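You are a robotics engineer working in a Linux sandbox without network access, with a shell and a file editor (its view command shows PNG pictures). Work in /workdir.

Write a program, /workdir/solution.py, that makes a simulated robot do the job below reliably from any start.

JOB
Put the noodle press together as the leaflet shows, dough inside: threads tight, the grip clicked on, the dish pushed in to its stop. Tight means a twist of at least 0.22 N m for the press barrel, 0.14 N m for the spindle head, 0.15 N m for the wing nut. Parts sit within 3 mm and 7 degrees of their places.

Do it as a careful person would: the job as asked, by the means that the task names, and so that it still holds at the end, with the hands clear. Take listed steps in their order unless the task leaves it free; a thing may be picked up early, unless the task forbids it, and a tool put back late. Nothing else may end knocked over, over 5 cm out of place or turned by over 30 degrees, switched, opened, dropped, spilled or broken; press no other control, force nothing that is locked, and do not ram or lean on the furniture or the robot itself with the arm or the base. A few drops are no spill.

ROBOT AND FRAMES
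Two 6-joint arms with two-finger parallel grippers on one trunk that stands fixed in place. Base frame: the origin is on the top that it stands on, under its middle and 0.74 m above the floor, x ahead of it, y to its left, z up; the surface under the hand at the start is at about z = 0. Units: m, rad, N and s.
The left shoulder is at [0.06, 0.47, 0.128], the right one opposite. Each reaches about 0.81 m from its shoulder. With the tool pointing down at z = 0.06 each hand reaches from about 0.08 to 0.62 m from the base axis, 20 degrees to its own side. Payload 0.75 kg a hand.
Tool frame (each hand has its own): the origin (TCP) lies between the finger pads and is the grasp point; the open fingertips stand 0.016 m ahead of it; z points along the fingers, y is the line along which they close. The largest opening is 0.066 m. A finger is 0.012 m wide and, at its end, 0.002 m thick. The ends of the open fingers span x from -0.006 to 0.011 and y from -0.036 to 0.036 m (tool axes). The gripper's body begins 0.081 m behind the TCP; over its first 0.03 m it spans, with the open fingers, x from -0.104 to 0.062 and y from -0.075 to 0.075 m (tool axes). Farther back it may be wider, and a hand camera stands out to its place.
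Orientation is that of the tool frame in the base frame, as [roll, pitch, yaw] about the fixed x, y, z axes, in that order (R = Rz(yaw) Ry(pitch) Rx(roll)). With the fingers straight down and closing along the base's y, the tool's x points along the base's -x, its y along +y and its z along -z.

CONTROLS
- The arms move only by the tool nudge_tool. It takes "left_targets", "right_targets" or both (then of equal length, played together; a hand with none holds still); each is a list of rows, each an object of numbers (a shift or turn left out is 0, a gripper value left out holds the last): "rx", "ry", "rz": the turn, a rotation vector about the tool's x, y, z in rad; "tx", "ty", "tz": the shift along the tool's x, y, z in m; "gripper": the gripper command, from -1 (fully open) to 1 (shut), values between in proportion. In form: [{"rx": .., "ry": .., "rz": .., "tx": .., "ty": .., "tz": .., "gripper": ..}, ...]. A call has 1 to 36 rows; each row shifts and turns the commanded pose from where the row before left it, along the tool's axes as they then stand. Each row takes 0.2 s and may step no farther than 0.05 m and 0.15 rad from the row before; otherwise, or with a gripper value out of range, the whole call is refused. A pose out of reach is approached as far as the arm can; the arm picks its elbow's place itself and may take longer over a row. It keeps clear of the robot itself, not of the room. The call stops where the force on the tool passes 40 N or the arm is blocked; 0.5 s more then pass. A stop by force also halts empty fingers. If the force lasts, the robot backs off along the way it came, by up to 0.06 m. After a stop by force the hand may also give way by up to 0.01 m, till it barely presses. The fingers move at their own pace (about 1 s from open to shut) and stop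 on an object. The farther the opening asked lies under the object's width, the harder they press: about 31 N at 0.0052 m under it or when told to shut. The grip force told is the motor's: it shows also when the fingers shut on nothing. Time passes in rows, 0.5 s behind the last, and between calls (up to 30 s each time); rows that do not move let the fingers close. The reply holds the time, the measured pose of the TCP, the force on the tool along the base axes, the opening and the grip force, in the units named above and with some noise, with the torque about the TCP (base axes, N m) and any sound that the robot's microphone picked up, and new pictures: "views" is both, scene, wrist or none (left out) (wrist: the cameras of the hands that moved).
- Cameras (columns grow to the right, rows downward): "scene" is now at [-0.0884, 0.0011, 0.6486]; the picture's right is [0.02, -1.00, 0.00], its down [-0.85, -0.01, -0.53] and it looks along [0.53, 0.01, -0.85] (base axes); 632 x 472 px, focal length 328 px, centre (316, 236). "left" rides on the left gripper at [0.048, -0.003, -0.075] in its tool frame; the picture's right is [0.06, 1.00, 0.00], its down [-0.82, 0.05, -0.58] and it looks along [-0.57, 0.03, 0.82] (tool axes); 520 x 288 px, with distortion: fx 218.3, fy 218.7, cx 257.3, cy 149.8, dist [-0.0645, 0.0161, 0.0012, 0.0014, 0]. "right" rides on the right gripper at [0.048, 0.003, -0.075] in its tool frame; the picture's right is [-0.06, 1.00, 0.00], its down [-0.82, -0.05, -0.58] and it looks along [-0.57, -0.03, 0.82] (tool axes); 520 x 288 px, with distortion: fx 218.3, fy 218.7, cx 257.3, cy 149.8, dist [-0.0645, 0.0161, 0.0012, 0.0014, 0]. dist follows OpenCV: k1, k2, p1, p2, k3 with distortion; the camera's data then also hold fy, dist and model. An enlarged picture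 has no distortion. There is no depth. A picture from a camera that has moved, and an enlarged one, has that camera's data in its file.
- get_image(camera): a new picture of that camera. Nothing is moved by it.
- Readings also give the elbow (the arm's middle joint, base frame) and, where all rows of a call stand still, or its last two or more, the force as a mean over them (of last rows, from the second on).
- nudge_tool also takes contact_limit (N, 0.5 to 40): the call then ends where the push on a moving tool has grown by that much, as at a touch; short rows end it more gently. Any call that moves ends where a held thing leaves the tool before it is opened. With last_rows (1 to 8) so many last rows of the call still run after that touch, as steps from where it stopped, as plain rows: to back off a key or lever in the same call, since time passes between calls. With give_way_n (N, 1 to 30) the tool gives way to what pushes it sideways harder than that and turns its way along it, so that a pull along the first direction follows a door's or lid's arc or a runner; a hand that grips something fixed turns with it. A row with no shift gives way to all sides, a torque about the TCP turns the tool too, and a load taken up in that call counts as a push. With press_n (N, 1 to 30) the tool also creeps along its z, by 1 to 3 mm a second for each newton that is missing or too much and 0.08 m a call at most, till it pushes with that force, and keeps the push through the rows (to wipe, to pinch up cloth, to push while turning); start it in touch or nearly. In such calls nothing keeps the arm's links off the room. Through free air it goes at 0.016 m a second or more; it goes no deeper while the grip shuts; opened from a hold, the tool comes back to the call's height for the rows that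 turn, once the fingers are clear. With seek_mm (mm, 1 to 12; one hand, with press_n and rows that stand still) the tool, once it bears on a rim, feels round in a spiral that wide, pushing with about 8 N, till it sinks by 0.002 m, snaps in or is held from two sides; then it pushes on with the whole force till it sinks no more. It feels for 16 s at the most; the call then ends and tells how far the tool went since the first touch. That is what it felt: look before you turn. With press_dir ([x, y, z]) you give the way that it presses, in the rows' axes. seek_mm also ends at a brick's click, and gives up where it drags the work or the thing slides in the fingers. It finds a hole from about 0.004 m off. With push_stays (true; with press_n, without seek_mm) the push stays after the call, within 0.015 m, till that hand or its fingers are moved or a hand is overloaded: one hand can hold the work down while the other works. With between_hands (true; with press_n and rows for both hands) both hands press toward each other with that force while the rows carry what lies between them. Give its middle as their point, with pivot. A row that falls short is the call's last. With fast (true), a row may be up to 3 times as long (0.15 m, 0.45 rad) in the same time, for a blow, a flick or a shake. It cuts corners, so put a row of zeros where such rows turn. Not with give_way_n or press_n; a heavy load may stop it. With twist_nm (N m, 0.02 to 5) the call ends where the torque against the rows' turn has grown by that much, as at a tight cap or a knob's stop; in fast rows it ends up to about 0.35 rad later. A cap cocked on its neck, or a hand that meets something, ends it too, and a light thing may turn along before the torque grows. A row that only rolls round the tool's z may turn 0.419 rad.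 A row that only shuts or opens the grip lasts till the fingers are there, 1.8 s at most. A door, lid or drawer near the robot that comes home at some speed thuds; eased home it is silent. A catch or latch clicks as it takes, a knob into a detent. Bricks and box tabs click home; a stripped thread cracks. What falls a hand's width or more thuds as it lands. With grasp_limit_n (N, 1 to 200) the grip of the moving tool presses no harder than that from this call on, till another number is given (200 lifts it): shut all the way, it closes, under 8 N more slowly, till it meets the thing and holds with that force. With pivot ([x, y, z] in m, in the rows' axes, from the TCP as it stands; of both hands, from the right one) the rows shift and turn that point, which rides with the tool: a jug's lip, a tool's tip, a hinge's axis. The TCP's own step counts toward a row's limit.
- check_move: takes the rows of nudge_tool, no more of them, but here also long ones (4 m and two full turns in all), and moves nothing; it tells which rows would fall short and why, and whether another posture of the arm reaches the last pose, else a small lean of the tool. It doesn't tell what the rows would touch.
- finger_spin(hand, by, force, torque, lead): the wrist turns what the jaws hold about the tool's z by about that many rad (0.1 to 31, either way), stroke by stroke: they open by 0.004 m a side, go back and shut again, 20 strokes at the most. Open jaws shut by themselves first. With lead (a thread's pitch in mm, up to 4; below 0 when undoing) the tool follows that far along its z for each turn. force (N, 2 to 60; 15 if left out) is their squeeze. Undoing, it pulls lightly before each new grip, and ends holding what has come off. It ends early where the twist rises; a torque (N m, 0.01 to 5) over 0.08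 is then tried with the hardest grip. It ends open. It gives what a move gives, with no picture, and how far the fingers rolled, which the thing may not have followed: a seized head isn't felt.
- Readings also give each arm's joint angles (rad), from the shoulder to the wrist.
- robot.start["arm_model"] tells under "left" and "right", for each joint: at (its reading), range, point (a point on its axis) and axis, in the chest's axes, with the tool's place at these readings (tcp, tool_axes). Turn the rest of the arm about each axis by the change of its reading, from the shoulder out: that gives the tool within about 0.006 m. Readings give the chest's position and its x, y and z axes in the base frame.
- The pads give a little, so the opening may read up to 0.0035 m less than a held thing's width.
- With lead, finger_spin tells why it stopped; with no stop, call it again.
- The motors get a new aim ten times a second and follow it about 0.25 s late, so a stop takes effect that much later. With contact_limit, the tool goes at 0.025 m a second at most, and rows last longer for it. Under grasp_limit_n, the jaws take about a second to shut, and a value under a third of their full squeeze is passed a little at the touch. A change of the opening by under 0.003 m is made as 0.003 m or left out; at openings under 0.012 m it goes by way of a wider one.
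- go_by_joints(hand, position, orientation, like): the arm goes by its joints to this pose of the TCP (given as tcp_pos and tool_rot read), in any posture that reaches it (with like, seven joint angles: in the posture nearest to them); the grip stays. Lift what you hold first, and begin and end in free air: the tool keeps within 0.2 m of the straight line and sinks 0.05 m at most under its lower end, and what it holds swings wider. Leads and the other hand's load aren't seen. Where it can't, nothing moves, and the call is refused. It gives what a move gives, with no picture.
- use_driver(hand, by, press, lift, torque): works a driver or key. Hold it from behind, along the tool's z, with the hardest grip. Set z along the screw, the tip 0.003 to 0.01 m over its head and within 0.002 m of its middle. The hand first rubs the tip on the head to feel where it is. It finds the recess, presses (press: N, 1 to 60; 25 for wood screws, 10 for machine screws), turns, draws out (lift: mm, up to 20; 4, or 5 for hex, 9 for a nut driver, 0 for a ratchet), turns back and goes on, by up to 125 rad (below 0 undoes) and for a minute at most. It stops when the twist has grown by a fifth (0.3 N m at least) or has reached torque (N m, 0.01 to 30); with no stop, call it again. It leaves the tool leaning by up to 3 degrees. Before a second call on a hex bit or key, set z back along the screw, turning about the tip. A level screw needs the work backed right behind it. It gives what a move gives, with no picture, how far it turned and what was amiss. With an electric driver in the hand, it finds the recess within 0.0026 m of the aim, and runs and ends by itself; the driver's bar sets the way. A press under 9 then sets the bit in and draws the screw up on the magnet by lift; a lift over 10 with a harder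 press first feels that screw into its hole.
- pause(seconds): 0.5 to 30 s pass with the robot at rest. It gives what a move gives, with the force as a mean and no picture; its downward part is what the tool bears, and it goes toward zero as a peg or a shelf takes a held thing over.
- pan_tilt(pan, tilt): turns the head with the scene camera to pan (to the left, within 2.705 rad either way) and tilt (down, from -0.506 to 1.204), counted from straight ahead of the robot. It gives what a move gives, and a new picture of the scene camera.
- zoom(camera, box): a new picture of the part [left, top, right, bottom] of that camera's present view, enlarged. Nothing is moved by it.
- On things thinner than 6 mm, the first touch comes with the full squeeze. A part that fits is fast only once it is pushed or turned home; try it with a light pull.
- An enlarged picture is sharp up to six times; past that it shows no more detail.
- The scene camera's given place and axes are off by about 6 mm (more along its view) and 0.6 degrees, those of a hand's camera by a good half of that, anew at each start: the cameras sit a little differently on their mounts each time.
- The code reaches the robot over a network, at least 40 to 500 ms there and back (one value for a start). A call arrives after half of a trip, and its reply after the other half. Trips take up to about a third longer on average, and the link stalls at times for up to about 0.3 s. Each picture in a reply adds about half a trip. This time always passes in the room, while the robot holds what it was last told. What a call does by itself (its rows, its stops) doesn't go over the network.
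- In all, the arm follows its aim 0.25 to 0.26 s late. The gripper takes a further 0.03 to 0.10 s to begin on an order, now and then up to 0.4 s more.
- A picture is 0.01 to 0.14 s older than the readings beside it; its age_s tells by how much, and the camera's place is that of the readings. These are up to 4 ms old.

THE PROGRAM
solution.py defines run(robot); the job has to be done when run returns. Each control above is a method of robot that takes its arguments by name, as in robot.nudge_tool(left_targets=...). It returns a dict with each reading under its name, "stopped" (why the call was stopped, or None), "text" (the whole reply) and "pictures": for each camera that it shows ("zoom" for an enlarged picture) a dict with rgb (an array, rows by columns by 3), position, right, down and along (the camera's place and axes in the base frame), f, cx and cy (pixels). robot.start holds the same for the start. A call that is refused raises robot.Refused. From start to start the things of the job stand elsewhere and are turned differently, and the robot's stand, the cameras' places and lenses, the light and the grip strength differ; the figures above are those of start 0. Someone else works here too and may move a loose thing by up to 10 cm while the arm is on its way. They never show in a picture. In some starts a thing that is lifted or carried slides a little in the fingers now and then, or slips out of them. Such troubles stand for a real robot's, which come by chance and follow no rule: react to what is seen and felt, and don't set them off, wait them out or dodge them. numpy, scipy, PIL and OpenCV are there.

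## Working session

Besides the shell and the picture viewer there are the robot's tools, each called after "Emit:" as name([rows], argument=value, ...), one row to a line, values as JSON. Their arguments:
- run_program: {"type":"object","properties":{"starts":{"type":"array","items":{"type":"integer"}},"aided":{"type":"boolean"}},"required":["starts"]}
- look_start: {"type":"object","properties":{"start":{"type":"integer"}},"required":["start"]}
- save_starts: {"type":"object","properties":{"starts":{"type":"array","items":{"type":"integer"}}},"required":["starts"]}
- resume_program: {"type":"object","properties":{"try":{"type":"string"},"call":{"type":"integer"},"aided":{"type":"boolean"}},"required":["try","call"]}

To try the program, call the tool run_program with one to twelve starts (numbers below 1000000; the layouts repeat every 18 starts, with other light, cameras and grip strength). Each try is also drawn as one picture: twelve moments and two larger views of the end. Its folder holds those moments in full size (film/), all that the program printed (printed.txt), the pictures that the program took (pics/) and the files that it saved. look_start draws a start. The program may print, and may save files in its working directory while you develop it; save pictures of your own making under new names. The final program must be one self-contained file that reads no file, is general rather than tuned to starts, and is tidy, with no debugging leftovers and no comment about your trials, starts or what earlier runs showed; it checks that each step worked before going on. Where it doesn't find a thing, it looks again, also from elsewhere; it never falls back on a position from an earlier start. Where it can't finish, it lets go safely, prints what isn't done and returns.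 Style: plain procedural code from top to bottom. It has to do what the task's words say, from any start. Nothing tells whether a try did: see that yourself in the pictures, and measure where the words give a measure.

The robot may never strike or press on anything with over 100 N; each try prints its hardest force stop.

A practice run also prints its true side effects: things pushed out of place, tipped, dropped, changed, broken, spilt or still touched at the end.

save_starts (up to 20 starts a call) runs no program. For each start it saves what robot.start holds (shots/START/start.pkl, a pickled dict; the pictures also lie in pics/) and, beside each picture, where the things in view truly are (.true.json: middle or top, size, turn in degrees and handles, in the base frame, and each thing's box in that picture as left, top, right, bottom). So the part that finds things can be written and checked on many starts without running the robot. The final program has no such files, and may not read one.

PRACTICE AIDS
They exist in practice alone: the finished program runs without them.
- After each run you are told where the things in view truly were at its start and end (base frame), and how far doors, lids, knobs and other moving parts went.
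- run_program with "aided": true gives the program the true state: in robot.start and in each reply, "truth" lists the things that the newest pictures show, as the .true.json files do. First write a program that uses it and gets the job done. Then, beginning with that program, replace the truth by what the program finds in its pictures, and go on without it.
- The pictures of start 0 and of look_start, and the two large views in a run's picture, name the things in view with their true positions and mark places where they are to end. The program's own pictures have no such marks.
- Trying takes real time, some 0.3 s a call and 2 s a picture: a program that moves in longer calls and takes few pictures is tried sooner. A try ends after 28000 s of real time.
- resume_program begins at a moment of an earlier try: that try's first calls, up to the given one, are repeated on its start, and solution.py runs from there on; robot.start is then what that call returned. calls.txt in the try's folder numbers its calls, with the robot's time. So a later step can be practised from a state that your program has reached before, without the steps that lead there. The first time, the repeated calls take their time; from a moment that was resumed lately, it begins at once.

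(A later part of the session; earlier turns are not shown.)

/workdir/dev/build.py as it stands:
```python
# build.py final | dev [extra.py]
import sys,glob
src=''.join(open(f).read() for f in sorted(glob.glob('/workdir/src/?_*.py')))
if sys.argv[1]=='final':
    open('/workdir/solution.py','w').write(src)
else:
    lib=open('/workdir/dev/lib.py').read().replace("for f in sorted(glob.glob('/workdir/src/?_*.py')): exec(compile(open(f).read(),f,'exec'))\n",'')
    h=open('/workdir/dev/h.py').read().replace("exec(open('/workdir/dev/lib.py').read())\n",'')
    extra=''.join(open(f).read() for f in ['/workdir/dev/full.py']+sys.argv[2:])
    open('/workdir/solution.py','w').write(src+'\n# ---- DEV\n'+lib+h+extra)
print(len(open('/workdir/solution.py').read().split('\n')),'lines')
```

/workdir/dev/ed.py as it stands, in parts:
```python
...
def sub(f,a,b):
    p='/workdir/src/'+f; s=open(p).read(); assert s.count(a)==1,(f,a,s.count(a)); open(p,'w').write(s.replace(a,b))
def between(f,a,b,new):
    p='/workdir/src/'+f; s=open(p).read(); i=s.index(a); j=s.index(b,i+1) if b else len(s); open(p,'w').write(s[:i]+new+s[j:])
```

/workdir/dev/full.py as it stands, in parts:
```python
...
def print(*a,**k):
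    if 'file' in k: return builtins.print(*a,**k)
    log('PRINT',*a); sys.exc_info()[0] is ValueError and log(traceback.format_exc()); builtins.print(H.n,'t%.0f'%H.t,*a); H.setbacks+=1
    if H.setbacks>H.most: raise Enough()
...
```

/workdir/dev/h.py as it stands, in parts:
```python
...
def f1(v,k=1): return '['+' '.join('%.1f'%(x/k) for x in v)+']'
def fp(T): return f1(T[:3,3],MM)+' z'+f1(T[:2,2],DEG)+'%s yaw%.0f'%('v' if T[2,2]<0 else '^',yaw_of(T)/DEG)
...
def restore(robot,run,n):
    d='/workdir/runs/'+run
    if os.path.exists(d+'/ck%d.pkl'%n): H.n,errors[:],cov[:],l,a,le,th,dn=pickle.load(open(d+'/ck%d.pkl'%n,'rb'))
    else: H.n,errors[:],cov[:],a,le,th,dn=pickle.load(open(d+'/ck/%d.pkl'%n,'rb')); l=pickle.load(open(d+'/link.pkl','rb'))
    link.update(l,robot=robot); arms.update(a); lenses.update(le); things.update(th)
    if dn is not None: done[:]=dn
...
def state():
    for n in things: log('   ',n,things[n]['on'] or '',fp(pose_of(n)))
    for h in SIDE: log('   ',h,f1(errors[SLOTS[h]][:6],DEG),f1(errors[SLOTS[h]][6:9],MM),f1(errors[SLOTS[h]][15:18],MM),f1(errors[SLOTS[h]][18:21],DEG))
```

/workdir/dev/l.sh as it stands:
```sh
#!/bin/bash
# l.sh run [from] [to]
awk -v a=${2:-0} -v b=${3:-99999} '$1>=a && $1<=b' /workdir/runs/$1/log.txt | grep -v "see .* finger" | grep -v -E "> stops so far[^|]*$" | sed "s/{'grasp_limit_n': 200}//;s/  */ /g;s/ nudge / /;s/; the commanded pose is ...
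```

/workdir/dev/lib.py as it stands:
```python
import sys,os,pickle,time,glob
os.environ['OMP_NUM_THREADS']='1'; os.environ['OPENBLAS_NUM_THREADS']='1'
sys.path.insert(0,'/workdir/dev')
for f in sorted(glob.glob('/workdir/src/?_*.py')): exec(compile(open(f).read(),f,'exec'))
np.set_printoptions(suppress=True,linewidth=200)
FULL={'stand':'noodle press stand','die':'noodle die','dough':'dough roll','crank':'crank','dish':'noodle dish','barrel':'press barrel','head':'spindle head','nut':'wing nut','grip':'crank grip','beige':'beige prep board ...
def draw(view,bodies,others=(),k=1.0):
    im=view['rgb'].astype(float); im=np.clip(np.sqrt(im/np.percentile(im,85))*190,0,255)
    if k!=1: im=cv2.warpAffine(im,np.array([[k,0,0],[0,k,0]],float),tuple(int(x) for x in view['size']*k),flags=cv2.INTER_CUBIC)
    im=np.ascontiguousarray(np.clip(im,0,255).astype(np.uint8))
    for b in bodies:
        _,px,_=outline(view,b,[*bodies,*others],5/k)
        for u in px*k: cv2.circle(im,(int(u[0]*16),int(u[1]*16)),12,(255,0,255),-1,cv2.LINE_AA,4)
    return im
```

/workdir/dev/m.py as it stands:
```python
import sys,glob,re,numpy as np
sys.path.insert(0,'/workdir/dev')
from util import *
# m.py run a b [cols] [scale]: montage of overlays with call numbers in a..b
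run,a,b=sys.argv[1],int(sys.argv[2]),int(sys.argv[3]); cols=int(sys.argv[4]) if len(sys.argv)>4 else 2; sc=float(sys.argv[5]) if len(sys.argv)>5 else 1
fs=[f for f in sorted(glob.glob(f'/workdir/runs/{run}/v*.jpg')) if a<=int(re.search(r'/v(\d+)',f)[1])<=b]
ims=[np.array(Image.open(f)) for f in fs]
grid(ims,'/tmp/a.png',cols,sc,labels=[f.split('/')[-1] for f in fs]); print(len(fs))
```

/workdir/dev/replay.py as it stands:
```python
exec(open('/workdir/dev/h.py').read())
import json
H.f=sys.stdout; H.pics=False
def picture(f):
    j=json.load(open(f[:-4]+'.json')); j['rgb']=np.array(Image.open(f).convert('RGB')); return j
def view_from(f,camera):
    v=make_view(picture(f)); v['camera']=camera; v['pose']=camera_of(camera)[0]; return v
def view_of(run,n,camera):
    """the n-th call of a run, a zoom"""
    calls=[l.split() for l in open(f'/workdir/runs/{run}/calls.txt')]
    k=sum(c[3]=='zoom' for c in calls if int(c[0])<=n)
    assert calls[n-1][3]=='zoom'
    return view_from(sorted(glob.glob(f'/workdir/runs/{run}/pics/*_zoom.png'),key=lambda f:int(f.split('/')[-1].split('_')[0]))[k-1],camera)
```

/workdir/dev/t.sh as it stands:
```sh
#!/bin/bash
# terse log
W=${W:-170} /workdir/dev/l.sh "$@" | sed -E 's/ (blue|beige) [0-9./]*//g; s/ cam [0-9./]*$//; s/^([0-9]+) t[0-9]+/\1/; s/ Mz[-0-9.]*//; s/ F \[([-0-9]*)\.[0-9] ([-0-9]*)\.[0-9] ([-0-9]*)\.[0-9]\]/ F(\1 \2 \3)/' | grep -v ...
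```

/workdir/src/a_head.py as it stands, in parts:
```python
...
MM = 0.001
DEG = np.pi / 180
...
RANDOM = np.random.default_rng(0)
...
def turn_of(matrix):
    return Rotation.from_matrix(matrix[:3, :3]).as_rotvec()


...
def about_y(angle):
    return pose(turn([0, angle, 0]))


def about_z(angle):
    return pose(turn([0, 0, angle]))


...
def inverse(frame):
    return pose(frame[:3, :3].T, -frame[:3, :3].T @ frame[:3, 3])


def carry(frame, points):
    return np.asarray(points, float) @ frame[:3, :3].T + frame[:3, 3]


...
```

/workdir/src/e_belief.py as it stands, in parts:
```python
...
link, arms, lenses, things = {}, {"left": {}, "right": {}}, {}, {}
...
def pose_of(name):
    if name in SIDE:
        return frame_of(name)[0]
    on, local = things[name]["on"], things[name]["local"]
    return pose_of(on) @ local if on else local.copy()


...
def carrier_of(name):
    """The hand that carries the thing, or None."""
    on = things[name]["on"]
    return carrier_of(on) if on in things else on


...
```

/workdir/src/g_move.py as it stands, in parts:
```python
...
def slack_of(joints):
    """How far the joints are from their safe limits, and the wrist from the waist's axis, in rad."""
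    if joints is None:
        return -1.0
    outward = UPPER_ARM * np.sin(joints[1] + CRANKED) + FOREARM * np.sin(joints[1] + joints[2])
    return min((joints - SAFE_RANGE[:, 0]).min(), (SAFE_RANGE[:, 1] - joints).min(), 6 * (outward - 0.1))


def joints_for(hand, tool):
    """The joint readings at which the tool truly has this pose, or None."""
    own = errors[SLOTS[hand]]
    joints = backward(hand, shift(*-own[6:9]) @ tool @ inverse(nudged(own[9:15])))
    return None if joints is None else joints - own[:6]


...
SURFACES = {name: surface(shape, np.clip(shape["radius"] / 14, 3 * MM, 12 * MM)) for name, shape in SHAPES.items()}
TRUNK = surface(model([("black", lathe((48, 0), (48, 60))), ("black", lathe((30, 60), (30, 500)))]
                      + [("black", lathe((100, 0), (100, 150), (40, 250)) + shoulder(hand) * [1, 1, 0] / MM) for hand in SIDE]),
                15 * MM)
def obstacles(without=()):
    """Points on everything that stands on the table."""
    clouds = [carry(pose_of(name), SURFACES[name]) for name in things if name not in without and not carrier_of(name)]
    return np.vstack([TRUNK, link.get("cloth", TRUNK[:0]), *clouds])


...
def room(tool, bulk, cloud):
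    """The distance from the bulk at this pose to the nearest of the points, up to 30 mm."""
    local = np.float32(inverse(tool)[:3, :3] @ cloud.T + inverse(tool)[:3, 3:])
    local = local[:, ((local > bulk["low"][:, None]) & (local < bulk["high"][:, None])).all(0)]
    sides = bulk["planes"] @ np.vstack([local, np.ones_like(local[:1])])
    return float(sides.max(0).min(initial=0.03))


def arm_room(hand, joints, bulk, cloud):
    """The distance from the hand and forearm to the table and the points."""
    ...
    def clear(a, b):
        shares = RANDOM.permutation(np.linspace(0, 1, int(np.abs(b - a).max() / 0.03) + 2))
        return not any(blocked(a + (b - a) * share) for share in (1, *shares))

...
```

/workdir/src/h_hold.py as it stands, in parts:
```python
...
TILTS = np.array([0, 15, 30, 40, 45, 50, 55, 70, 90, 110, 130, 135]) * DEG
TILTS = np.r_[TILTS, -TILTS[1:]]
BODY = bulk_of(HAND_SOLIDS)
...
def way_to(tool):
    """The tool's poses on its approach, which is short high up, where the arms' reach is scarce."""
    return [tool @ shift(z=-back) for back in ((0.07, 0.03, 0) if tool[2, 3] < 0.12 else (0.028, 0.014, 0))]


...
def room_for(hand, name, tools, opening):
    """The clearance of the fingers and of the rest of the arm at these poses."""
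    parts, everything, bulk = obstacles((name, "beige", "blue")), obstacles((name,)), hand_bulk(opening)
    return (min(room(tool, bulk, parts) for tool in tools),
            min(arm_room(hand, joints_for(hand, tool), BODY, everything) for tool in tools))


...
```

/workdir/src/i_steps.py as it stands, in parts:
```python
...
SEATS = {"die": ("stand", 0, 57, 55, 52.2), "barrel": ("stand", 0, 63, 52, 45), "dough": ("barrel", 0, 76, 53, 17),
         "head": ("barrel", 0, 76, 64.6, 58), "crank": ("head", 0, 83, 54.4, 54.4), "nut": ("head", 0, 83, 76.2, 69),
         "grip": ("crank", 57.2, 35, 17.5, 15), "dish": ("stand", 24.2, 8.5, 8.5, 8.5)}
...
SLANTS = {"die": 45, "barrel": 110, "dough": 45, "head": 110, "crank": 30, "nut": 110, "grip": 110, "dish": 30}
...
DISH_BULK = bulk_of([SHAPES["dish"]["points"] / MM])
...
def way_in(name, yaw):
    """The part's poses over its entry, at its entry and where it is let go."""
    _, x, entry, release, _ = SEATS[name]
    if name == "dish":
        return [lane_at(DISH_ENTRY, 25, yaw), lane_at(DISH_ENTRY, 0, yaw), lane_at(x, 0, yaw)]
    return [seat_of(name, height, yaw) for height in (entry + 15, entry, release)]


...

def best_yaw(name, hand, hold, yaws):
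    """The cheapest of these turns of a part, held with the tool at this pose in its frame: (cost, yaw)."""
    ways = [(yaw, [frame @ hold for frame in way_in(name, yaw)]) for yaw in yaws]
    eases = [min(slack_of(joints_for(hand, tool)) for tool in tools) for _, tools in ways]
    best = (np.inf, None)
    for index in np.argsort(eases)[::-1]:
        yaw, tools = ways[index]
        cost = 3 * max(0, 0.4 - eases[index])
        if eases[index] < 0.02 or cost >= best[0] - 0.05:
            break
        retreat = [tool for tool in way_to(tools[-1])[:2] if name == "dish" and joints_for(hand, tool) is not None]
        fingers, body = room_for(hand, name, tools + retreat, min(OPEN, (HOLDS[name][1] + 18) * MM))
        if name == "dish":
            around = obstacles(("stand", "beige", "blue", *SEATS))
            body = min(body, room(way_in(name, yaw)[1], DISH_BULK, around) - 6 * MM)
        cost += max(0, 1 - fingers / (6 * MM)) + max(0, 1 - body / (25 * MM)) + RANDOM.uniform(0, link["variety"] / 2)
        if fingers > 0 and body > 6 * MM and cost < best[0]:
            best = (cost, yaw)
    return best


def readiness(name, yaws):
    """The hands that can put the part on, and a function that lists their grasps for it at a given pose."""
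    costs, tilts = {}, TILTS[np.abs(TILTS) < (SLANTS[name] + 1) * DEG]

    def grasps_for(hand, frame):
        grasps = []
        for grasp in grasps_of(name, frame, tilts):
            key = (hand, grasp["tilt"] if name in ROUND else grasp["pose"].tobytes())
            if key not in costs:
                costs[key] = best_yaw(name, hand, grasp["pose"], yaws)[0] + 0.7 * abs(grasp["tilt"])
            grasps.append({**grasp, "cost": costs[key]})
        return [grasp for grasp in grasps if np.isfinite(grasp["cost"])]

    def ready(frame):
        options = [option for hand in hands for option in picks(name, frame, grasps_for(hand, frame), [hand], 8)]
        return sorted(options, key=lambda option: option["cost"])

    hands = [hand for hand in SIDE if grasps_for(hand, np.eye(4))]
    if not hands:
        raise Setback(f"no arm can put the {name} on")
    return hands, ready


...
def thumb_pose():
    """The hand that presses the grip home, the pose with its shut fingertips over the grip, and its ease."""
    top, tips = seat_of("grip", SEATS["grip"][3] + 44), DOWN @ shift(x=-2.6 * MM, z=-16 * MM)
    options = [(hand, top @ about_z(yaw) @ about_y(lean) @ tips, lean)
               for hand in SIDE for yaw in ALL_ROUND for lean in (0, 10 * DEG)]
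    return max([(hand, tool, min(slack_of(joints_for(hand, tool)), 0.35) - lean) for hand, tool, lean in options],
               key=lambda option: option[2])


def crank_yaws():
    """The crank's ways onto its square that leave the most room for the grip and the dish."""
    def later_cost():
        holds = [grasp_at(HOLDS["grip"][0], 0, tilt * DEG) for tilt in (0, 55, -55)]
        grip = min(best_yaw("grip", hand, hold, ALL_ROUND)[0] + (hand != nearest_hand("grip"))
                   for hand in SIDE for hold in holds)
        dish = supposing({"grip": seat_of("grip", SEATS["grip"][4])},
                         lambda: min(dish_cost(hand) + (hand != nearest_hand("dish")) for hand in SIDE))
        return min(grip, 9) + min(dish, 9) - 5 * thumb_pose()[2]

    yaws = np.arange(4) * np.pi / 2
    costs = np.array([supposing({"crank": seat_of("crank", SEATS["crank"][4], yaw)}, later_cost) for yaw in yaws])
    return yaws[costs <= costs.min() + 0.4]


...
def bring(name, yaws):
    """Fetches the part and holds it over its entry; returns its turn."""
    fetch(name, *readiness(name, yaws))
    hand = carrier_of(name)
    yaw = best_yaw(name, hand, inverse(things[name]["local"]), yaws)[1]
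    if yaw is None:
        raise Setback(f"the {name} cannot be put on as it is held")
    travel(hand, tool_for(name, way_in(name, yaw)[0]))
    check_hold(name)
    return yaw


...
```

```bash
cd /workdir; cat > /tmp/a18.py <<'E'
exec(open('/workdir/dev/replay.py').read())
for n in (559,582,604):
    things.clear(); restore(None,'041_start18',n-1)
    print('---',n); 
    if n==559: state()
    hand=carrier_of('dish'); hold=inverse(things['dish']['local'])
    print(hand, fp(hold), f1(turn_of(hold),DEG))
    for yaw in (0,np.pi):
        tools=[F@hold for F in way_in('dish',yaw)]
        e=[slack_of(joints_for(hand,t)) for t in tools]
        print('yaw',round(yaw,1),'ease',np.round(e,2))
        if min(e)>-0.5:
            retreat=[t for t in way_to(tools[-1])[:2] if joints_for(hand,t) is not None]
            print([tuple(np.round(np.array(room_for(hand,'dish',[t],21*MM))/MM,1)) for t in tools+retreat])
            around=obstacles(("stand", "beige", "blue", *SEATS)); print(room(way_in('dish', yaw)[1], DISH_BULK, around)/MM)
E
python /tmp/a18.py 2>&1 | cut -c1-220
```

```text
--- 559
558 t0     stand  [276.4 -30.8 -0.2] z[-0.1 0.1]^ yaw157
558 t0     beige  [404.4 289.6 -0.1] z[0.1 -0.0]^ yaw176
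558 t0     blue  [344.5 -321.0 -0.0] z[0.0 0.0]^ yaw5
558 t0     leaflet  [546.2 -24.9 0.0] z[0.0 0.0]^ yaw0
558 t0     dish right [547.3 -416.1 34.1] z[0.0 0.5]^ yaw64
558 t0     dough barrel [276.5 -30.9 62.3] z[-0.0 -0.0]^ yaw68
558 t0     barrel stand [276.4 -30.7 45.3] z[0.1 -0.2]^ yaw68
558 t0     crank head [276.9 -30.5 158.0] z[-0.2 0.0]^ yaw-57
558 t0     grip crank [307.6 -78.6 173.5] z[0.2 0.1]^ yaw-178
558 t0     nut head [276.8 -30.8 173.1] z[0.2 -0.6]^ yaw25
558 t0     die stand [276.6 -29.9 52.4] z[0.9 -0.1]^ yaw78
558 t0     head barrel [276.5 -31.0 103.6] z[0.3 0.1]^ yaw34
558 t0     left [-0.5 0.3 -0.7 0.4 1.8 -0.1] [3.8 1.5 -0.1] [-1.8 1.7 -0.9] [-0.2 0.2 -0.4]
558 t0     right [-1.4 -0.0 -0.1 5.2 -1.1 -0.7] [2.6 -4.7 1.2] [0.3 4.5 -5.4] [0.1 0.1 0.2]
right [-30.5 -36.0 20.8] z[15.1 11.5]v yaw177 [2.3 163.9 17.3]
yaw 0 ease [0.23 0.25 0.21]
[(np.float64(2.6), np.float64(5.4)), (np.float64(0.3), np.float64(-0.5)), (np.float64(-12.3), np.float64(-15.9)), (np.float64(-9.3), np.float64(-9.5))]
29.999999329447746
yaw 3.1 ease [0.72 0.68 0.65]
[(np.float64(13.8), np.float64(9.8)), (np.float64(10.4), np.float64(9.8)), (np.float64(2.8), np.float64(6.3)), (np.float64(30.0), np.float64(30.0)), (np.float64(12.4), np.float64(12.1))]
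29.999999329447746
--- 582
right [-31.0 -36.0 21.0] z[14.8 11.7]v yaw177 [2.1 164.1 17.5]
yaw 0 ease [0.22 0.24 0.2 ]
[(np.float64(2.5), np.float64(5.6)), (np.float64(0.3), np.float64(-0.3)), (np.float64(-12.5), np.float64(-15.8)), (np.float64(-9.0), np.float64(-9.2))]
29.999999329447746
yaw 3.1 ease [0.72 0.69 0.64]
[(np.float64(14.1), np.float64(10.3)), (np.float64(10.9), np.float64(10.4)), (np.float64(2.8), np.float64(6.2)), (np.float64(30.0), np.float64(30.0)), (np.float64(12.3), np.float64(12.1))]
29.999999329447746
--- 604
right [30.8 36.3 22.2] z[-14.8 -11.6]v yaw-3 [166.6 -2.2 -21.8]
yaw 0 ease [0.72 0.69 0.65]
[(np.float64(14.6), np.float64(10.3)), (np.float64(12.2), np.float64(10.4)), (np.float64(3.6), np.float64(5.9)), (np.float64(30.0), np.float64(30.0)), (np.float64(13.3), np.float64(13.1))]
29.999999329447746
yaw 3.1 ease [0.23 0.25 0.21]
[(np.float64(3.0), np.float64(5.2)), (np.float64(0.9), np.float64(0.7)), (np.float64(-12.4), np.float64(-14.7)), (np.float64(-9.5), np.float64(-9.8))]
29.999999329447746
```

View /workdir/runs/041_start18/film.png

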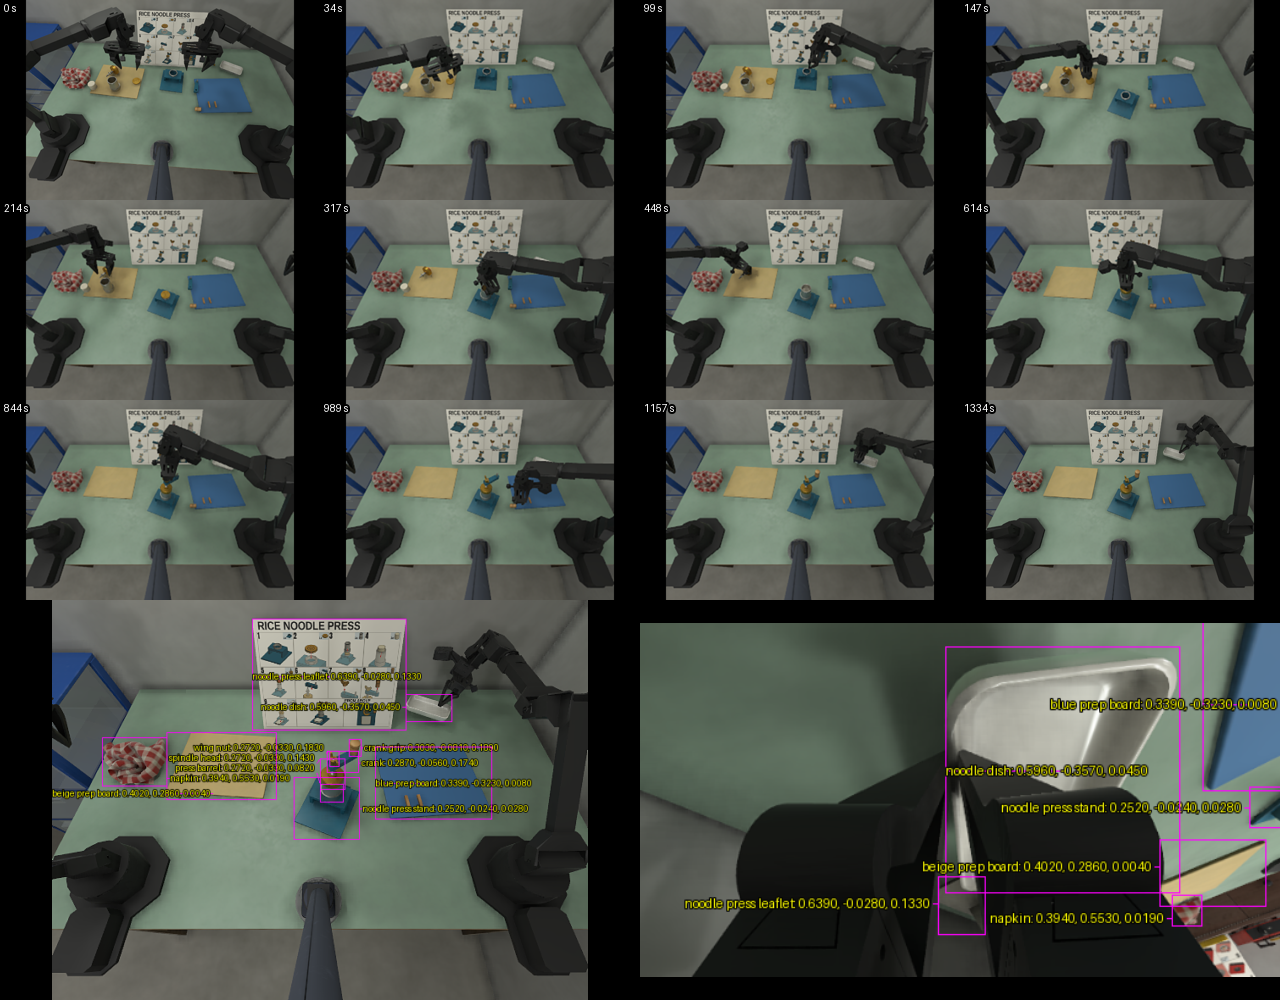

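```bash
cd /workdir; cat > /tmp/a18.py <<'E'
exec(open('/workdir/dev/replay.py').read())
things.clear(); restore(None,'041_start18',559)
hand=carrier_of('dish'); hold=inverse(things['dish']['local'])
tools=[F@hold for F in way_in('dish',np.pi)]
for t in tools:
    j=joints_for(hand,t)
    print([ (n,round(arm_room(hand,j,BODY,np.vstack([carry(pose_of(n),SURFACES[n]),[[5,5,5]]]))/MM,1),round(room(t,BODY,carry(pose_of(n),SURFACES[n]))/MM,1)) for n in things if n not in ('dish','beige','blue','leaflet','die','dough')], round(arm_room(hand,j,BODY,TRUNK)/MM,1),round(room(t,BODY,TRUNK)/MM,1))
E
python /tmp/a18.py 2>&1 | cut -c1-320; W=150 dev/t.sh 041_start19 405 445 | head -70
```

```text
[('stand', 30.0, 30.0), ('barrel', 30.0, 30.0), ('crank', 30.0, 30.0), ('grip', 30.0, 30.0), ('nut', 30.0, 30.0), ('head', 30.0, 30.0)] 7.6 12.0
[('stand', 30.0, 30.0), ('barrel', 30.0, 30.0), ('crank', 30.0, 30.0), ('grip', 30.0, 30.0), ('nut', 30.0, 30.0), ('head', 30.0, 30.0)] 7.9 12.7
[('stand', 30.0, 30.0), ('barrel', 24.0, 23.8), ('crank', 1.8, 2.0), ('grip', 8.0, 8.1), ('nut', 19.0, 19.4), ('head', 19.0, 19.2)] 30.0 30.0

405 see left stand 0.55/0.7 head 0.72/0.9 barrel 0.73/0.8 crank 0.80/1.1 nut 0.78/0.9
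405 screw nut 4.44 False False [0.4 6.5 0.2]
406 L 9 [263.5 34.4 197.9] z[0.4 -0.2]v yaw137 F(0 1 -1) w55.8/0 
407 L 4 [263.8 32.0 198.2] z[0.2 -0.1]v yaw138 F(-6 13 -6) w55.8/0 
408 L 4 [264.0 32.4 199.8] z[-0.3 0.3]v yaw138 F(-7 13 -5) w55.8/0 
409 L 1 [265.0 32.0 200.3] z[-0.3 0.1]v yaw138 F(0 0 2) w15.8/33 
410 L 21 {twist_nm: 0.15} [264.0 32.7 199.9] z[-0.5 0.5]v yaw-41 F(-2 2 0) w15.8/33 
411 L 1 [264.9 32.3 200.0] z[-0.3 0.5]v yaw-41 F(-1 3 -1) w55.8/0 
412 see left stand 0.59/0.6 head 0.71/0.8 barrel 0.73/0.7 crank 0.81/0.9 nut 0.76/0.5
412 screw nut 7.57 False False [0.4 5.9 0.1]
413 L 10 [265.7 32.5 199.3] z[-0.3 0.4]v yaw139 F(-4 9 -5) w55.8/0 
414 L 4 [265.9 33.2 201.2] z[0.3 0.2]v yaw139 F(8 -15 4) w55.8/0 
415 L 4 [265.2 32.3 200.8] z[0.2 -0.1]v yaw140 F(6 -12 3) w55.8/0 
416 L 4 [263.2 32.2 198.2] z[-0.2 -0.0]v yaw139 F(4 -7 0) w55.8/0 
417 L 1 [264.5 32.3 198.0] z[-0.0 -0.1]v yaw139 F(7 -12 4) w15.8/33 
418 L 22 {twist_nm: 0.15} [264.2 32.6 197.5] z[0.0 -0.5]v yaw-42 F(4 -9 -0) w15.8/33 
419 L 1 [264.2 32.6 197.5] z[0.0 -0.5]v yaw-42 F(0 -1 1) w55.8/0 
420 see left stand 0.55/0.5 head 0.69/0.6 barrel 0.71/0.5 crank 0.81/0.7 nut 0.78/0.4
420 screw nut 10.73 False False [0.3 5.5 0.2]
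421 L 9 [261.4 33.1 199.3] z[-0.4 -0.4]v yaw137 F(3 -6 1) w55.8/0 
422 L 4 [263.4 33.0 197.8] z[0.0 0.1]v yaw138 F(-6 14 -5) w55.8/0 
423 L 4 [264.5 31.5 198.8] z[0.2 -0.1]v yaw138 F(-6 13 -5) w55.8/0 
424 L 4 [263.9 33.0 199.2] z[-0.1 -0.2]v yaw138 F(7 -16 4) w55.8/0 
425 L 1 [261.6 34.6 199.5] z[-0.7 0.3]v yaw138 F(2 -6 0) w14.9/33 
426 L 21 {twist_nm: 0.15} [277.8 39.0 200.2] z[0.7 -0.2]v yaw-39 F(8 -6 -0) w2.9/33 
427 L 1 [266.1 35.8 200.3] z[-0.2 0.0]v yaw-41 F(5 -9 2) w56.3/0 
429 PRINT the wing nut: the nut is not to be seen on its thread
430 L 1 [266.1 35.3 200.5] z[-0.1 -0.3]v yaw-41 F(1 -4 1) w65.9/0 
431 L 9 [265.9 36.0 251.1] z[-0.2 -0.3]v yaw-41 F(-7 15 -8) w65.9/0 
432 L 34 [247.0 503.3 278.5] z[0.3 -1.2]v yaw180 F(5 -0 4) w65.9/0 
434 see scene dish 0.74/0.0 grip 0.77/0.1
435 see scene head 0.59/14.5 grip 0.74/0.1
436 see scene stand 0.68/3.3 head 0.83/1.4 barrel 0.78/2.3 grip 0.74/0.0
436 DO review_mounted nut
437 see scene stand 0.72/1.1 head 0.84/1.1 barrel 0.81/1.0 crank 0.81/1.1 nut 0.84/2.3
439 see scene stand 0.71/0.3 head 0.84/0.3 barrel 0.81/0.3 crank 0.82/0.3 nut 0.84/2.4
439 DO screw nut
440 L 1 [246.1 503.9 277.6] z[0.3 -1.2]v yaw-180 F(3 -1 4) w56.0/0 
441 L 26 [274.0 47.3 221.6] z[-0.4 1.2]v yaw150 F(0 1 1) w56.0/0 
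442 L 4 [269.4 43.9 222.3] z[-0.3 0.8]v yaw149 F(6 -12 2) w56.0/0 
443 L 4 [269.4 44.7 227.4] z[0.1 -0.3]v yaw149 F(6 -16 6) w56.0/0 
444 see left stand 0.71/1.4 head 0.76/1.7 barrel 0.76/1.6 crank 0.84/1.7 grip 0.75/0.6 nut 0.78/2.4
445 L 5 [271.1 45.0 213.7] z[-0.3 0.3]v yaw149 F(-0 -2 5) w56.0/0 
```

```bash
cd /workdir; W=150 dev/t.sh 041_start20 322 337 | head -40; echo; W=150 dev/t.sh 041_start20 527 540 | head -30; grep -n "DO " runs/041_start21/log.txt | cut -c1-110 | head -40
```

```text
322 L 7 [284.8 37.1 209.6] z[0.3 1.2]v yaw-141 F(-6 13 -5) w39.3/0 
323 see left stand 0.70/0.3 head 0.76/0.4 barrel 0.86/0.4 crank 0.85/0.7
323 MISFIT crank [0.9 2.9 5.6] True
323 STEP the wing nut
324 L 22 [246.6 500.4 278.6] z[0.5 -1.7]v yaw-180 F(4 -1 5) w39.3/0 
326 see scene stand 0.66/0.1 head 0.78/0.1 barrel 0.69/0.1 crank 0.80/0.5
326 see scene stand 0.63/0.0 dish 0.73/0.1 head 0.80/0.0 barrel 0.59/0.0 grip 0.79/0.1 nut 0.80/0.1
326 DO lower nut 
326 DO take nut R-90 c1.1
327 R 1 [246.3 -501.1 276.9] z[-0.0 1.4]v yaw-180 F(-0 0 -1) w60.0/0 
328 R 19 [385.6 -133.8 91.6] z[-0.3 -1.8]v yaw-98 F(-8 -8 -0) w60.0/0 
329 see right nut 0.79/1.9
330 R 7 [383.4 -133.8 50.5] z[-0.1 -0.5]v yaw-98 F(1 2 4) w60.0/0 
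331 see right nut 0.80/0.4
332 R 6 [383.9 -133.5 24.8] z[0.1 -0.1]v yaw-98 F(1 0 3) w60.0/0 
333 R 4 [385.0 -133.9 24.4] z[0.3 0.4]v yaw-98 F(7 7 -3) w60.0/0 
334 R 1 [385.4 -133.7 25.6] z[0.4 0.5]v yaw-98 F(6 7 -0) w2.7/32 
335 R 4 [385.4 -133.9 28.3] z[0.4 0.6]v yaw-98 F(0 -0 -5) w2.7/33 
335 PRINT the wing nut: the nut is not between the fingers
336 R 1 [385.8 -133.7 29.1] z[0.5 0.7]v yaw-98 F(-0 0 -5) w20.7/0 
337 R 9 [385.2 -134.5 79.1] z[0.6 0.8]v yaw-98 F(-0 -0 -6) w20.7/0 



528 see scene stand 0.64/0.0 head 0.76/0.0 barrel 0.70/0.0 crank 0.73/0.0 grip 0.73/0.0 nut 0.83/0.0
528 see scene stand 0.62/0.0 dish 0.72/0.0 head 0.79/0.0 barrel 0.58/0.0 nut 0.81/0.0
528 DO take dish R-15 c1.6
529 R 1 [244.6 -502.3 276.6] z[0.5 1.3]v yaw180 F(1 -0 -0) w22.2/0 
530 R 20 [367.9 -388.0 88.1] z[-15.3 16.5]v yaw-77 F(-1 -1 2) w22.2/0 
531 R 4 [371.3 -384.4 90.9] z[-14.7 16.5]v yaw-76 F(0 -0 -4) w22.2/0 
533 PRINT the dish: the dish is not where it was
534 R 1 [372.3 -385.5 91.5] z[-14.5 16.4]v yaw-76 F(-0 0 0) w40.2/0 
535 R 8 [384.4 -398.9 135.0] z[-15.1 16.2]v yaw-75 F(0 -0 -5) w40.2/0 
536 R 20 [247.2 -498.9 279.5] z[0.7 0.1]v yaw180 F(3 -1 4) w40.2/0 
538 see scene stand 0.64/0.1 head 0.77/0.0 barrel 0.69/0.0 crank 0.73/0.0 grip 0.75/0.1 nut 0.82/0.0
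538 see scene stand 0.62/0.0 head 0.80/0.0 barrel 0.58/0.0 nut 0.81/0.0
538 DO locate dish
539 see scene dish 0.81/0.3
539 DO take dish R-15 c1.7
540 R 1 [246.2 -499.2 279.4] z[0.4 0.1]v yaw180 F(-0 1 0) w22.2/0 

4:5 t9   DO locate  stand
6:6 t9   DO locate  beige
8:7 t9   DO locate  blue
10:8 t9   DO locate  leaflet
11:9 t9   DO locate  dish
13:10 t9   DO locate  head
15:11 t9   DO locate  dough
17:12 t9   DO locate  barrel
19:16 t9   DO locate  die
21:17 t9   DO locate  crank
23:18 t9   DO locate  grip
25:19 t9   DO locate  nut
56:40 t63   DO drag_stand [230.0 -37.5 0.1] z[0.0 0.0]^ yaw-162
57:40 t63   DO take stand R+0 c0.0
82:61 t134   DO lower die 
83:61 t134   DO take die L+30 c0.5
116:81 t166   DO release_on die
127:88 t179   DO lower barrel 
128:88 t179   DO take barrel L+0 c0.2
169:116 t224   DO release_on barrel
176:120 t228   DO screw barrel
226:159 t332   DO lower dough 
227:159 t332   DO take dough L+15 c0.8
277:195 t395   DO lower head 
278:195 t395   DO take head L-50 c0.9
316:220 t438   DO release_on head
323:224 t443   DO screw head
405:296 t574   DO lower crank 
406:296 t574   DO take crank R+45 c3.4
424:309 t599   DO set_down crank [320.0 131.9 8.0] z[0.0 0.0]^ yaw90
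437:318 t616   DO take crank L-15 c0.3
481:349 t668   DO release_on crank
495:359 t681   DO lower nut 
496:359 t681   DO take nut R+90 c1.2
533:383 t720   DO release_on nut
540:387 t725   DO screw nut
675:496 t947   DO lower grip 
676:496 t947   DO take grip R-70 c0.9
713:520 t985   DO release_on grip
740:540 t1035   DO take dish R-15 c1.9
```

```bash
cd /workdir; W=150 dev/t.sh 041_start20 338 350 | head -30; ls runs/041_start20/v03[2-5]*; python dev/m.py 041_start20 329 350 3 0.7
```

```text
338 R 18 [247.4 -501.7 279.4] z[0.7 0.7]v yaw180 F(4 0 5) w20.7/0 
340 see scene stand 0.66/0.1 head 0.78/0.1 barrel 0.70/0.1 crank 0.78/0.1
340 see scene stand 0.62/0.0 dish 0.73/0.1 head 0.82/0.0 barrel 0.58/0.0 grip 0.79/0.1
341 see scene stand 0.53/0.1
342 see scene stand 0.53/0.1
342 DO locate nut
343 see scene nut 0.82/0.0
343 DO lower nut 
343 DO take nut R+30 c0.6
344 R 1 [247.1 -501.5 278.9] z[0.6 0.7]v yaw180 F(3 0 3) w59.7/0 
345 R 30 [346.4 -152.0 86.0] z[28.6 -5.9]v yaw-10 F(-4 -7 0) w59.7/0 
346 R 4 [343.0 -149.1 86.1] z[28.8 -5.4]v yaw-9 F(5 6 -2) w59.7/0 
347 see right nut 0.68/4.4
348 R 7 [361.5 -150.4 54.5] z[28.2 -4.7]v yaw-9 F(-0 1 4) w59.7/0 
349 see right nut 0.65/0.7
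350 R 6 [375.6 -156.0 28.5] z[27.4 -4.7]v yaw-9 F(-1 -1 2) w59.7/0 

runs/041_start20/v0323.jpg
runs/041_start20/v0329.jpg
runs/041_start20/v0331.jpg
runs/041_start20/v0341.jpg
runs/041_start20/v0342.jpg
runs/041_start20/v0347.jpg
runs/041_start20/v0349.jpg
runs/041_start20/v0354.jpg
runs/041_start20/v0356.jpg
runs/041_start20/v0358.jpg
6
```

View /tmp/a.png

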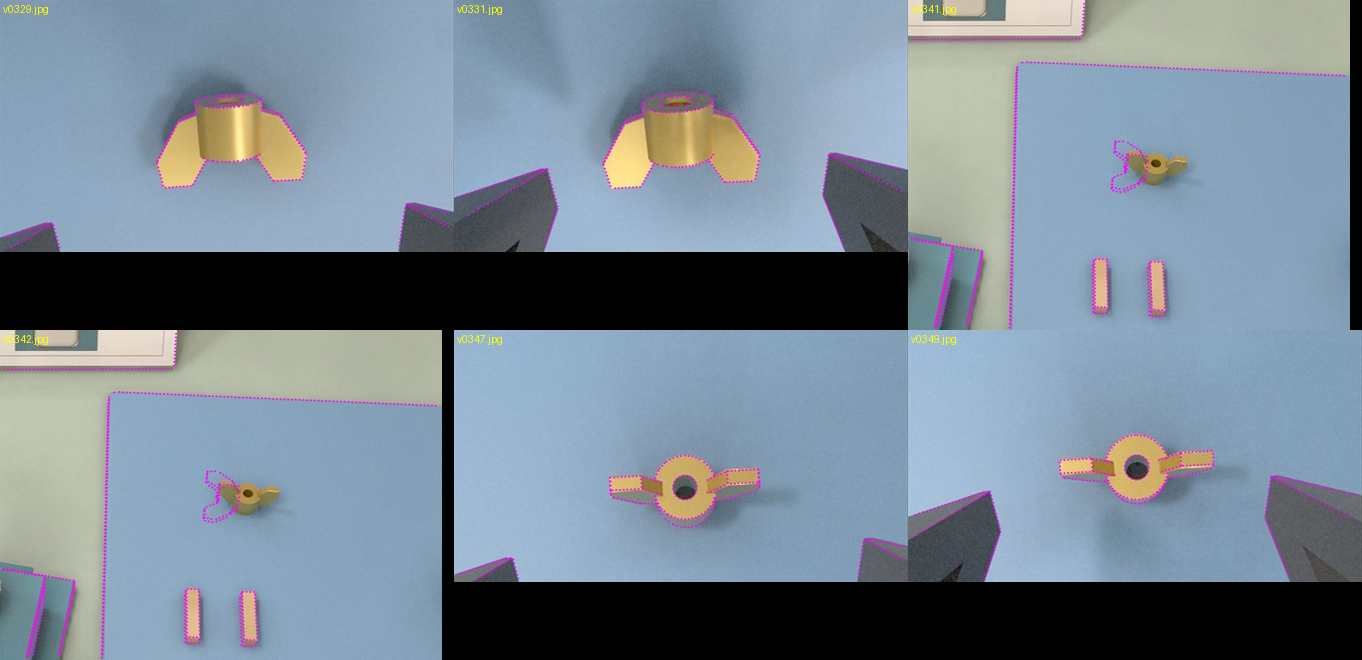

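```bash
cd /workdir; pkill -f dev/fuzz.py; cp -r src old/src6; cat > /tmp/e.py <<'E'
exec(open('/workdir/dev/ed.py').read())
sub('i_steps.py','''def best_yaw(name, hand, hold, yaws):
    """The cheapest of these turns of a part, held with the tool at this pose in its frame: (cost, yaw)."""
''','''def best_yaw(name, hand, hold, yaws, leeway=0.0):
    """The cheapest of these turns of a part, held with the tool at this pose in its frame: (cost, yaw).

    Leeway is the share of the safety margins that may be used up.
    """
''')
sub('i_steps.py','''        if eases[index] < 0.02 or cost >= best[0] - 0.05:''','''        if eases[index] < 0.02 - 0.07 * leeway or cost >= best[0] - 0.05:''')
sub('i_steps.py','''        cost += max(0, 1 - fingers / (6 * MM)) + max(0, 1 - body / (25 * MM)) + RANDOM.uniform(0, link["variety"] / 2)
        if fingers > 0 and body > 6 * MM and cost < best[0]:
''','''        cost += max(0, 1 - fingers / (6 * MM)) + np.interp(body / MM, [0, 12, 25], [3, 0.5, 0])
        cost += RANDOM.uniform(0, link["variety"] / 2)
        if fingers > -3 * MM * leeway and body > 6 * MM * (1 - leeway) and cost < best[0]:
''')
sub('i_steps.py','''    costs, tilts = {}, TILTS[np.abs(TILTS) < (SLANTS[name] + 1) * DEG]

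    def grasps_for''','''    costs, tilts = {}, TILTS[np.abs(TILTS) < (SLANTS[name] + 1) * DEG]
    leeway = min(link["variety"] / 3, 0.7)

    def grasps_for''')
sub('i_steps.py','''best_yaw(name, hand, grasp["pose"], yaws)[0] + 0.7''','''best_yaw(name, hand, grasp["pose"], yaws, leeway)[0] + 0.7''')
sub('i_steps.py','''    yaw = best_yaw(name, hand, inverse(things[name]["local"]), yaws)[1]''','''    yaw = best_yaw(name, hand, inverse(things[name]["local"]), yaws, 1.0)[1]''')
between('i_steps.py','''    options = [(hand, top @ about_z(yaw) @ about_y(lean) @ tips, lean)''','''def crank_yaws():''','''    options = [(hand, top @ about_z(yaw) @ about_y(lean) @ tips, lean)
               for hand in SIDE for yaw in ALL_ROUND for lean in (0, 10 * DEG)]
    options = [(hand, tool, min(slack_of(joints_for(hand, tool)), 0.35) - lean) for hand, tool, lean in options]
    options.sort(key=lambda option: RANDOM.uniform(0, link["variety"] / 10) - option[2])
    for hand, tool, ease in options:
        if ease > -0.25 and room_for(hand, "grip", [tool], 0)[1] > 8 * MM:
            return hand, tool, ease
    return *options[0][:2], -1.0


''')
E
python /tmp/e.py; cat dev/ed.py; sed -n '/^def thumb_pose/,/^def nearest_hand/p' src/i_steps.py; (python dev/dry.py "range(0,9)" > /tmp/d1.txt 2>&1 &) ; python dev/dry.py "range(9,18)" > /tmp/d2.txt 2>&1; sleep 20; cat /tmp/d1.txt /tmp/d2.txt | cut -c1-330
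```

```text
import re
def sub(f,a,b):
    p='/workdir/src/'+f; s=open(p).read(); assert s.count(a)==1,(f,a,s.count(a)); open(p,'w').write(s.replace(a,b))
def between(f,a,b,new):
    p='/workdir/src/'+f; s=open(p).read(); i=s.index(a); j=s.index(b,i+1) if b else len(s); open(p,'w').write(s[:i]+new+s[j:])
def thumb_pose():
    """The hand that presses the grip home, the pose with its shut fingertips over the grip, and its ease."""
    top, tips = seat_of("grip", SEATS["grip"][3] + 44), DOWN @ shift(x=-2.6 * MM, z=-16 * MM)
    options = [(hand, top @ about_z(yaw) @ about_y(lean) @ tips, lean)
               for hand in SIDE for yaw in ALL_ROUND for lean in (0, 10 * DEG)]
    options = [(hand, tool, min(slack_of(joints_for(hand, tool)), 0.35) - lean) for hand, tool, lean in options]
    options.sort(key=lambda option: RANDOM.uniform(0, link["variety"] / 10) - option[2])
    for hand, tool, ease in options:
        if ease > -0.25 and room_for(hand, "grip", [tool], 0)[1] > 8 * MM:
            return hand, tool, ease
    return *options[0][:2], -1.0


def crank_yaws():
    """The crank's ways onto its square that leave the most room for the grip and the dish."""
    def later_cost():
        holds = [grasp_at(HOLDS["grip"][0], 0, tilt * DEG) for tilt in (0, 55, -55)]
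        grip = min(best_yaw("grip", hand, hold, ALL_ROUND)[0] + (hand != nearest_hand("grip"))
                   for hand in SIDE for hold in holds)
        dish = supposing({"grip": seat_of("grip", SEATS["grip"][4])},
                         lambda: min(dish_cost(hand) + (hand != nearest_hand("dish")) for hand in SIDE))
        return min(grip, 9) + min(dish, 9) - 5 * thumb_pose()[2]

    yaws = np.arange(4) * np.pi / 2
    costs = np.array([supposing({"crank": seat_of("crank", SEATS["crank"][4], yaw)}, later_cost) for yaw in yaws])
    return yaws[costs <= costs.min() + 0.4]


def nearest_hand(name):
0 stand:R-15(0.3)>(275,-37 +0 gap58) die:L+15(0.2) barrel:L-15(0.2) [R 0.29] dough:L-15(0.8) head:L+70(1.1) [R 0.34] crank:R+0(0.1) nut:R+70(1.8) [R 0.34] grip:R+110(2.2) dish:R-15(1.6) | 48s ['the die 28s']
1 grip:R-90(0.1)>(25,-23 LYING) stand:L-15(0.3)>(260,-25 +0 gap21) die:L+0(0.1) barrel:L-70(1.0) [R 0.27] dough:L+15(0.8) head:L+15(0.2) [R 0.31] crank:L+30(0.5) nut:R-90(2.9) [R 0.30] grip:R+50(0.8) dish:R-15(1.5) | 47s ['the die 29s']
2 stand:L+15(0.3)>(290,38 +0 gap28) die:L+15(0.2) barrel:L-70(1.6) [L 0.34] dough:L+0(0.4) head:L+0(0.0) [L 0.28] crank:L+0(0.4) nut:R-90(1.2) [L 0.28] grip:R-90(1.2) dish:R-15(1.5) | 37s ['the die 15s', 'the dish 7s']
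3 stand:R+0(0.0)>(245,-25 +0 gap20) die:L+30(0.5) barrel:L+0(0.1) [R 0.30] dough:L+15(0.8) head:L+40(0.9) [R 0.30] crank:R+0(0.2)>(50,-51) crank:R+0(0.1) nut:R+90(1.1) [R 0.35] grip:R-70(0.9) dish:R+30(2.0) | 47s ['the die 28s']
4 stand:R+0(0.0)>(260,-62 +0 gap16) die:R+15(0.2) barrel:L-70(1.0) [R 0.27] dough:L+30(1.1) head:L-90(1.1) [R 0.27] crank:R+30(0.9) nut:R-70(2.9) [R 0.42] grip:R-70(1.4) dish:R+30(1.5) | 44s ['the die 19s', 'the crank 7s', 'the dish 8s']
5 stand:R-15(0.3)>(230,-12 +0 gap17) die:L+30(0.7) barrel:L+70(1.1) [L 0.27] dough:L+0(0.6) head:L-70(0.9) [L 0.27] crank:R-110(0.1)>(42,-33 LYING) crank:R-55(0.4)>(44,-31) crank:R+0(0.2) nut:R-70(2.9) [R 0.30] grip:R-50(0.8) dish:R+30(1.5) | 32s ['the die 13s']
6 stand:L+0(0.3)>(320,63 +0 gap47) die:L+0(0.3) barrel:L+0(0.0) [L 0.26] dough:L+0(0.4) head:L-70(0.9) [L 0.31] crank:R-55(3.4)>(39,-19) crank:R+30(0.7) nut:R+90(3.5) [L 0.14] grip:R+90(2.9) dish:R-15(1.0) | 54s ['the die 38s']
7 stand:L-15(0.3)>(200,0 -20 gap27) die:L+0(0.0) barrel:L-90(1.3) [R 0.30] dough:L+0(0.4) head:L+0(0.0) [R 0.30] crank:R+0(0.2) nut:R+90(1.2) [R 0.28] grip:R+90(1.6) dish:R-15(1.3) | 49s ['the die 30s']
8 stand:L+0(0.0)>(215,88 +0 gap22) die:L+0(0.0) barrel:L-45(1.2) [L 0.30] dough:L+0(0.4) head:L-70(0.9) [L 0.30] crank:R+15(0.1)>(21,-18) crank:R-30(0.7) nut:R-70(1.0) [L 0.50] grip:R+55(1.9) dish:R-15(1.6) | 25s ['the die 10s']
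9 crank:R+0(0.8)>(36,-27) stand:R-15(0.3)>(260,-37 +0 gap72) die:L+0(0.4) barrel:L-15(0.2) [R 0.31] dough:L+15(0.7) head:L-50(0.9) [R 0.32] crank:R+0(0.0) nut:R-90(1.4) [R 0.37] grip:R-70(0.9) dish:R+30(1.8) | 49s ['the die 20s', 'the crank 14s']
10 nut:R-90(0.0)>(45,-25 LYING) stand:L-22(0.5)>(260,-25 +0 gap15) die:L+0(0.1) barrel:L-15(0.2) [R 0.30] dough:L+15(0.8) head:L+70(0.9) [R 0.25] crank:R+0(0.0)>(11,-21) crank:R+0(0.3) nut:R-55(1.0) [R 0.30] grip:R-70(1.9) dish:R-15(1.4) | 48s ['the die 28s', 'the crank 7s']
11 stand:L-15(0.3)>(215,50 +0 gap26) die:L+30(0.7) barrel:L-70(1.5) [L 0.25] dough:L+0(0.6) head:L+70(1.4) [L 0.25] crank:R-15(0.5) nut:R+90(1.9) [L 0.44] grip:R+55(1.2) dish:R-15(1.4) | 32s ['the die 14s']
12 crank:R+0(0.0)>(21,-22) stand:R+0(0.0)>(230,-12 +0 gap23) die:L+15(0.8) barrel:L+50(0.9) [R 0.30] dough:L+0(0.6) head:L+0(0.0) [L 0.30] crank:R+0(0.1) nut:R-70(3.0) [R 0.30] grip:R-90(2.2) dish:R+15(2.0) | 31s ['the die 16s']
13 die:L+0(0.0)>(12,16) stand:L+0(0.0)>(290,38 +0 gap28) die:L+0(0.0) barrel:L+0(0.0) [L 0.27] dough:L+0(0.4) head:L-55(0.9) [L 0.27] crank:R+0(0.1)>(30,-19) crank:R-30(0.7) nut:R-70(1.1) [L 0.28] grip:R+50(0.9) dish:R-15(1.6) | 43s ['the die 25s']
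14 stand:R+15(0.3)>(320,-62 +0 gap23) die:L-15(0.8) barrel:L-90(1.1) [R 0.26] dough:L+30(1.0) head:L-70(0.9) [R 0.26] crank:R+0(0.1) nut:L+90(1.1) [R 0.34] grip:R-70(1.8) dish:R-15(1.6) | 49s ['the die 24s', 'the crank 11s']
15 die:L+0(0.1)>(12,14) stand:R-22(0.6)>(305,50 +0 gap66) die:L+0(0.0) barrel:L-70(1.0) [L 0.27] dough:L+0(0.5) head:L-70(0.9) [L 0.31] crank:R+90(0.0)>(42,-15 LYING) crank:R-55(0.2)>(39,-18) crank:R-30(0.8) nut:R-55(1.3) [L 0.32] grip:R-55(0.9) dish:R-15(1.3) | 62s ['the die 43s']
16 die:L+0(0.0) barrel:L-90(1.2) [L 0.33] dough:L+40(1.1) head:L+0(0.0) [L 0.31] crank:R+0(0.2)>(13,8) crank:L-15(0.4) nut:R+90(3.0) [L 0.20] grip:L+55(0.9) dish:R-15(1.6) | 63s ['the die 50s']
17 nut:L-90(0.1)>(19,19 LYING) stand:L+0(0.0)>(215,13 +0 gap23) die:L+0(0.3) barrel:L+70(1.1) [L 0.31] dough:L+0(0.4) head:L+0(0.0) [L 0.30] crank:R+15(0.4) nut:L-90(2.2) [L 0.34] grip:R+55(0.8) dish:R-15(1.7) | 27s ['the die 13s']
```

```bash
cd /workdir; python dev/build.py dev
```

```text
2369 lines
```

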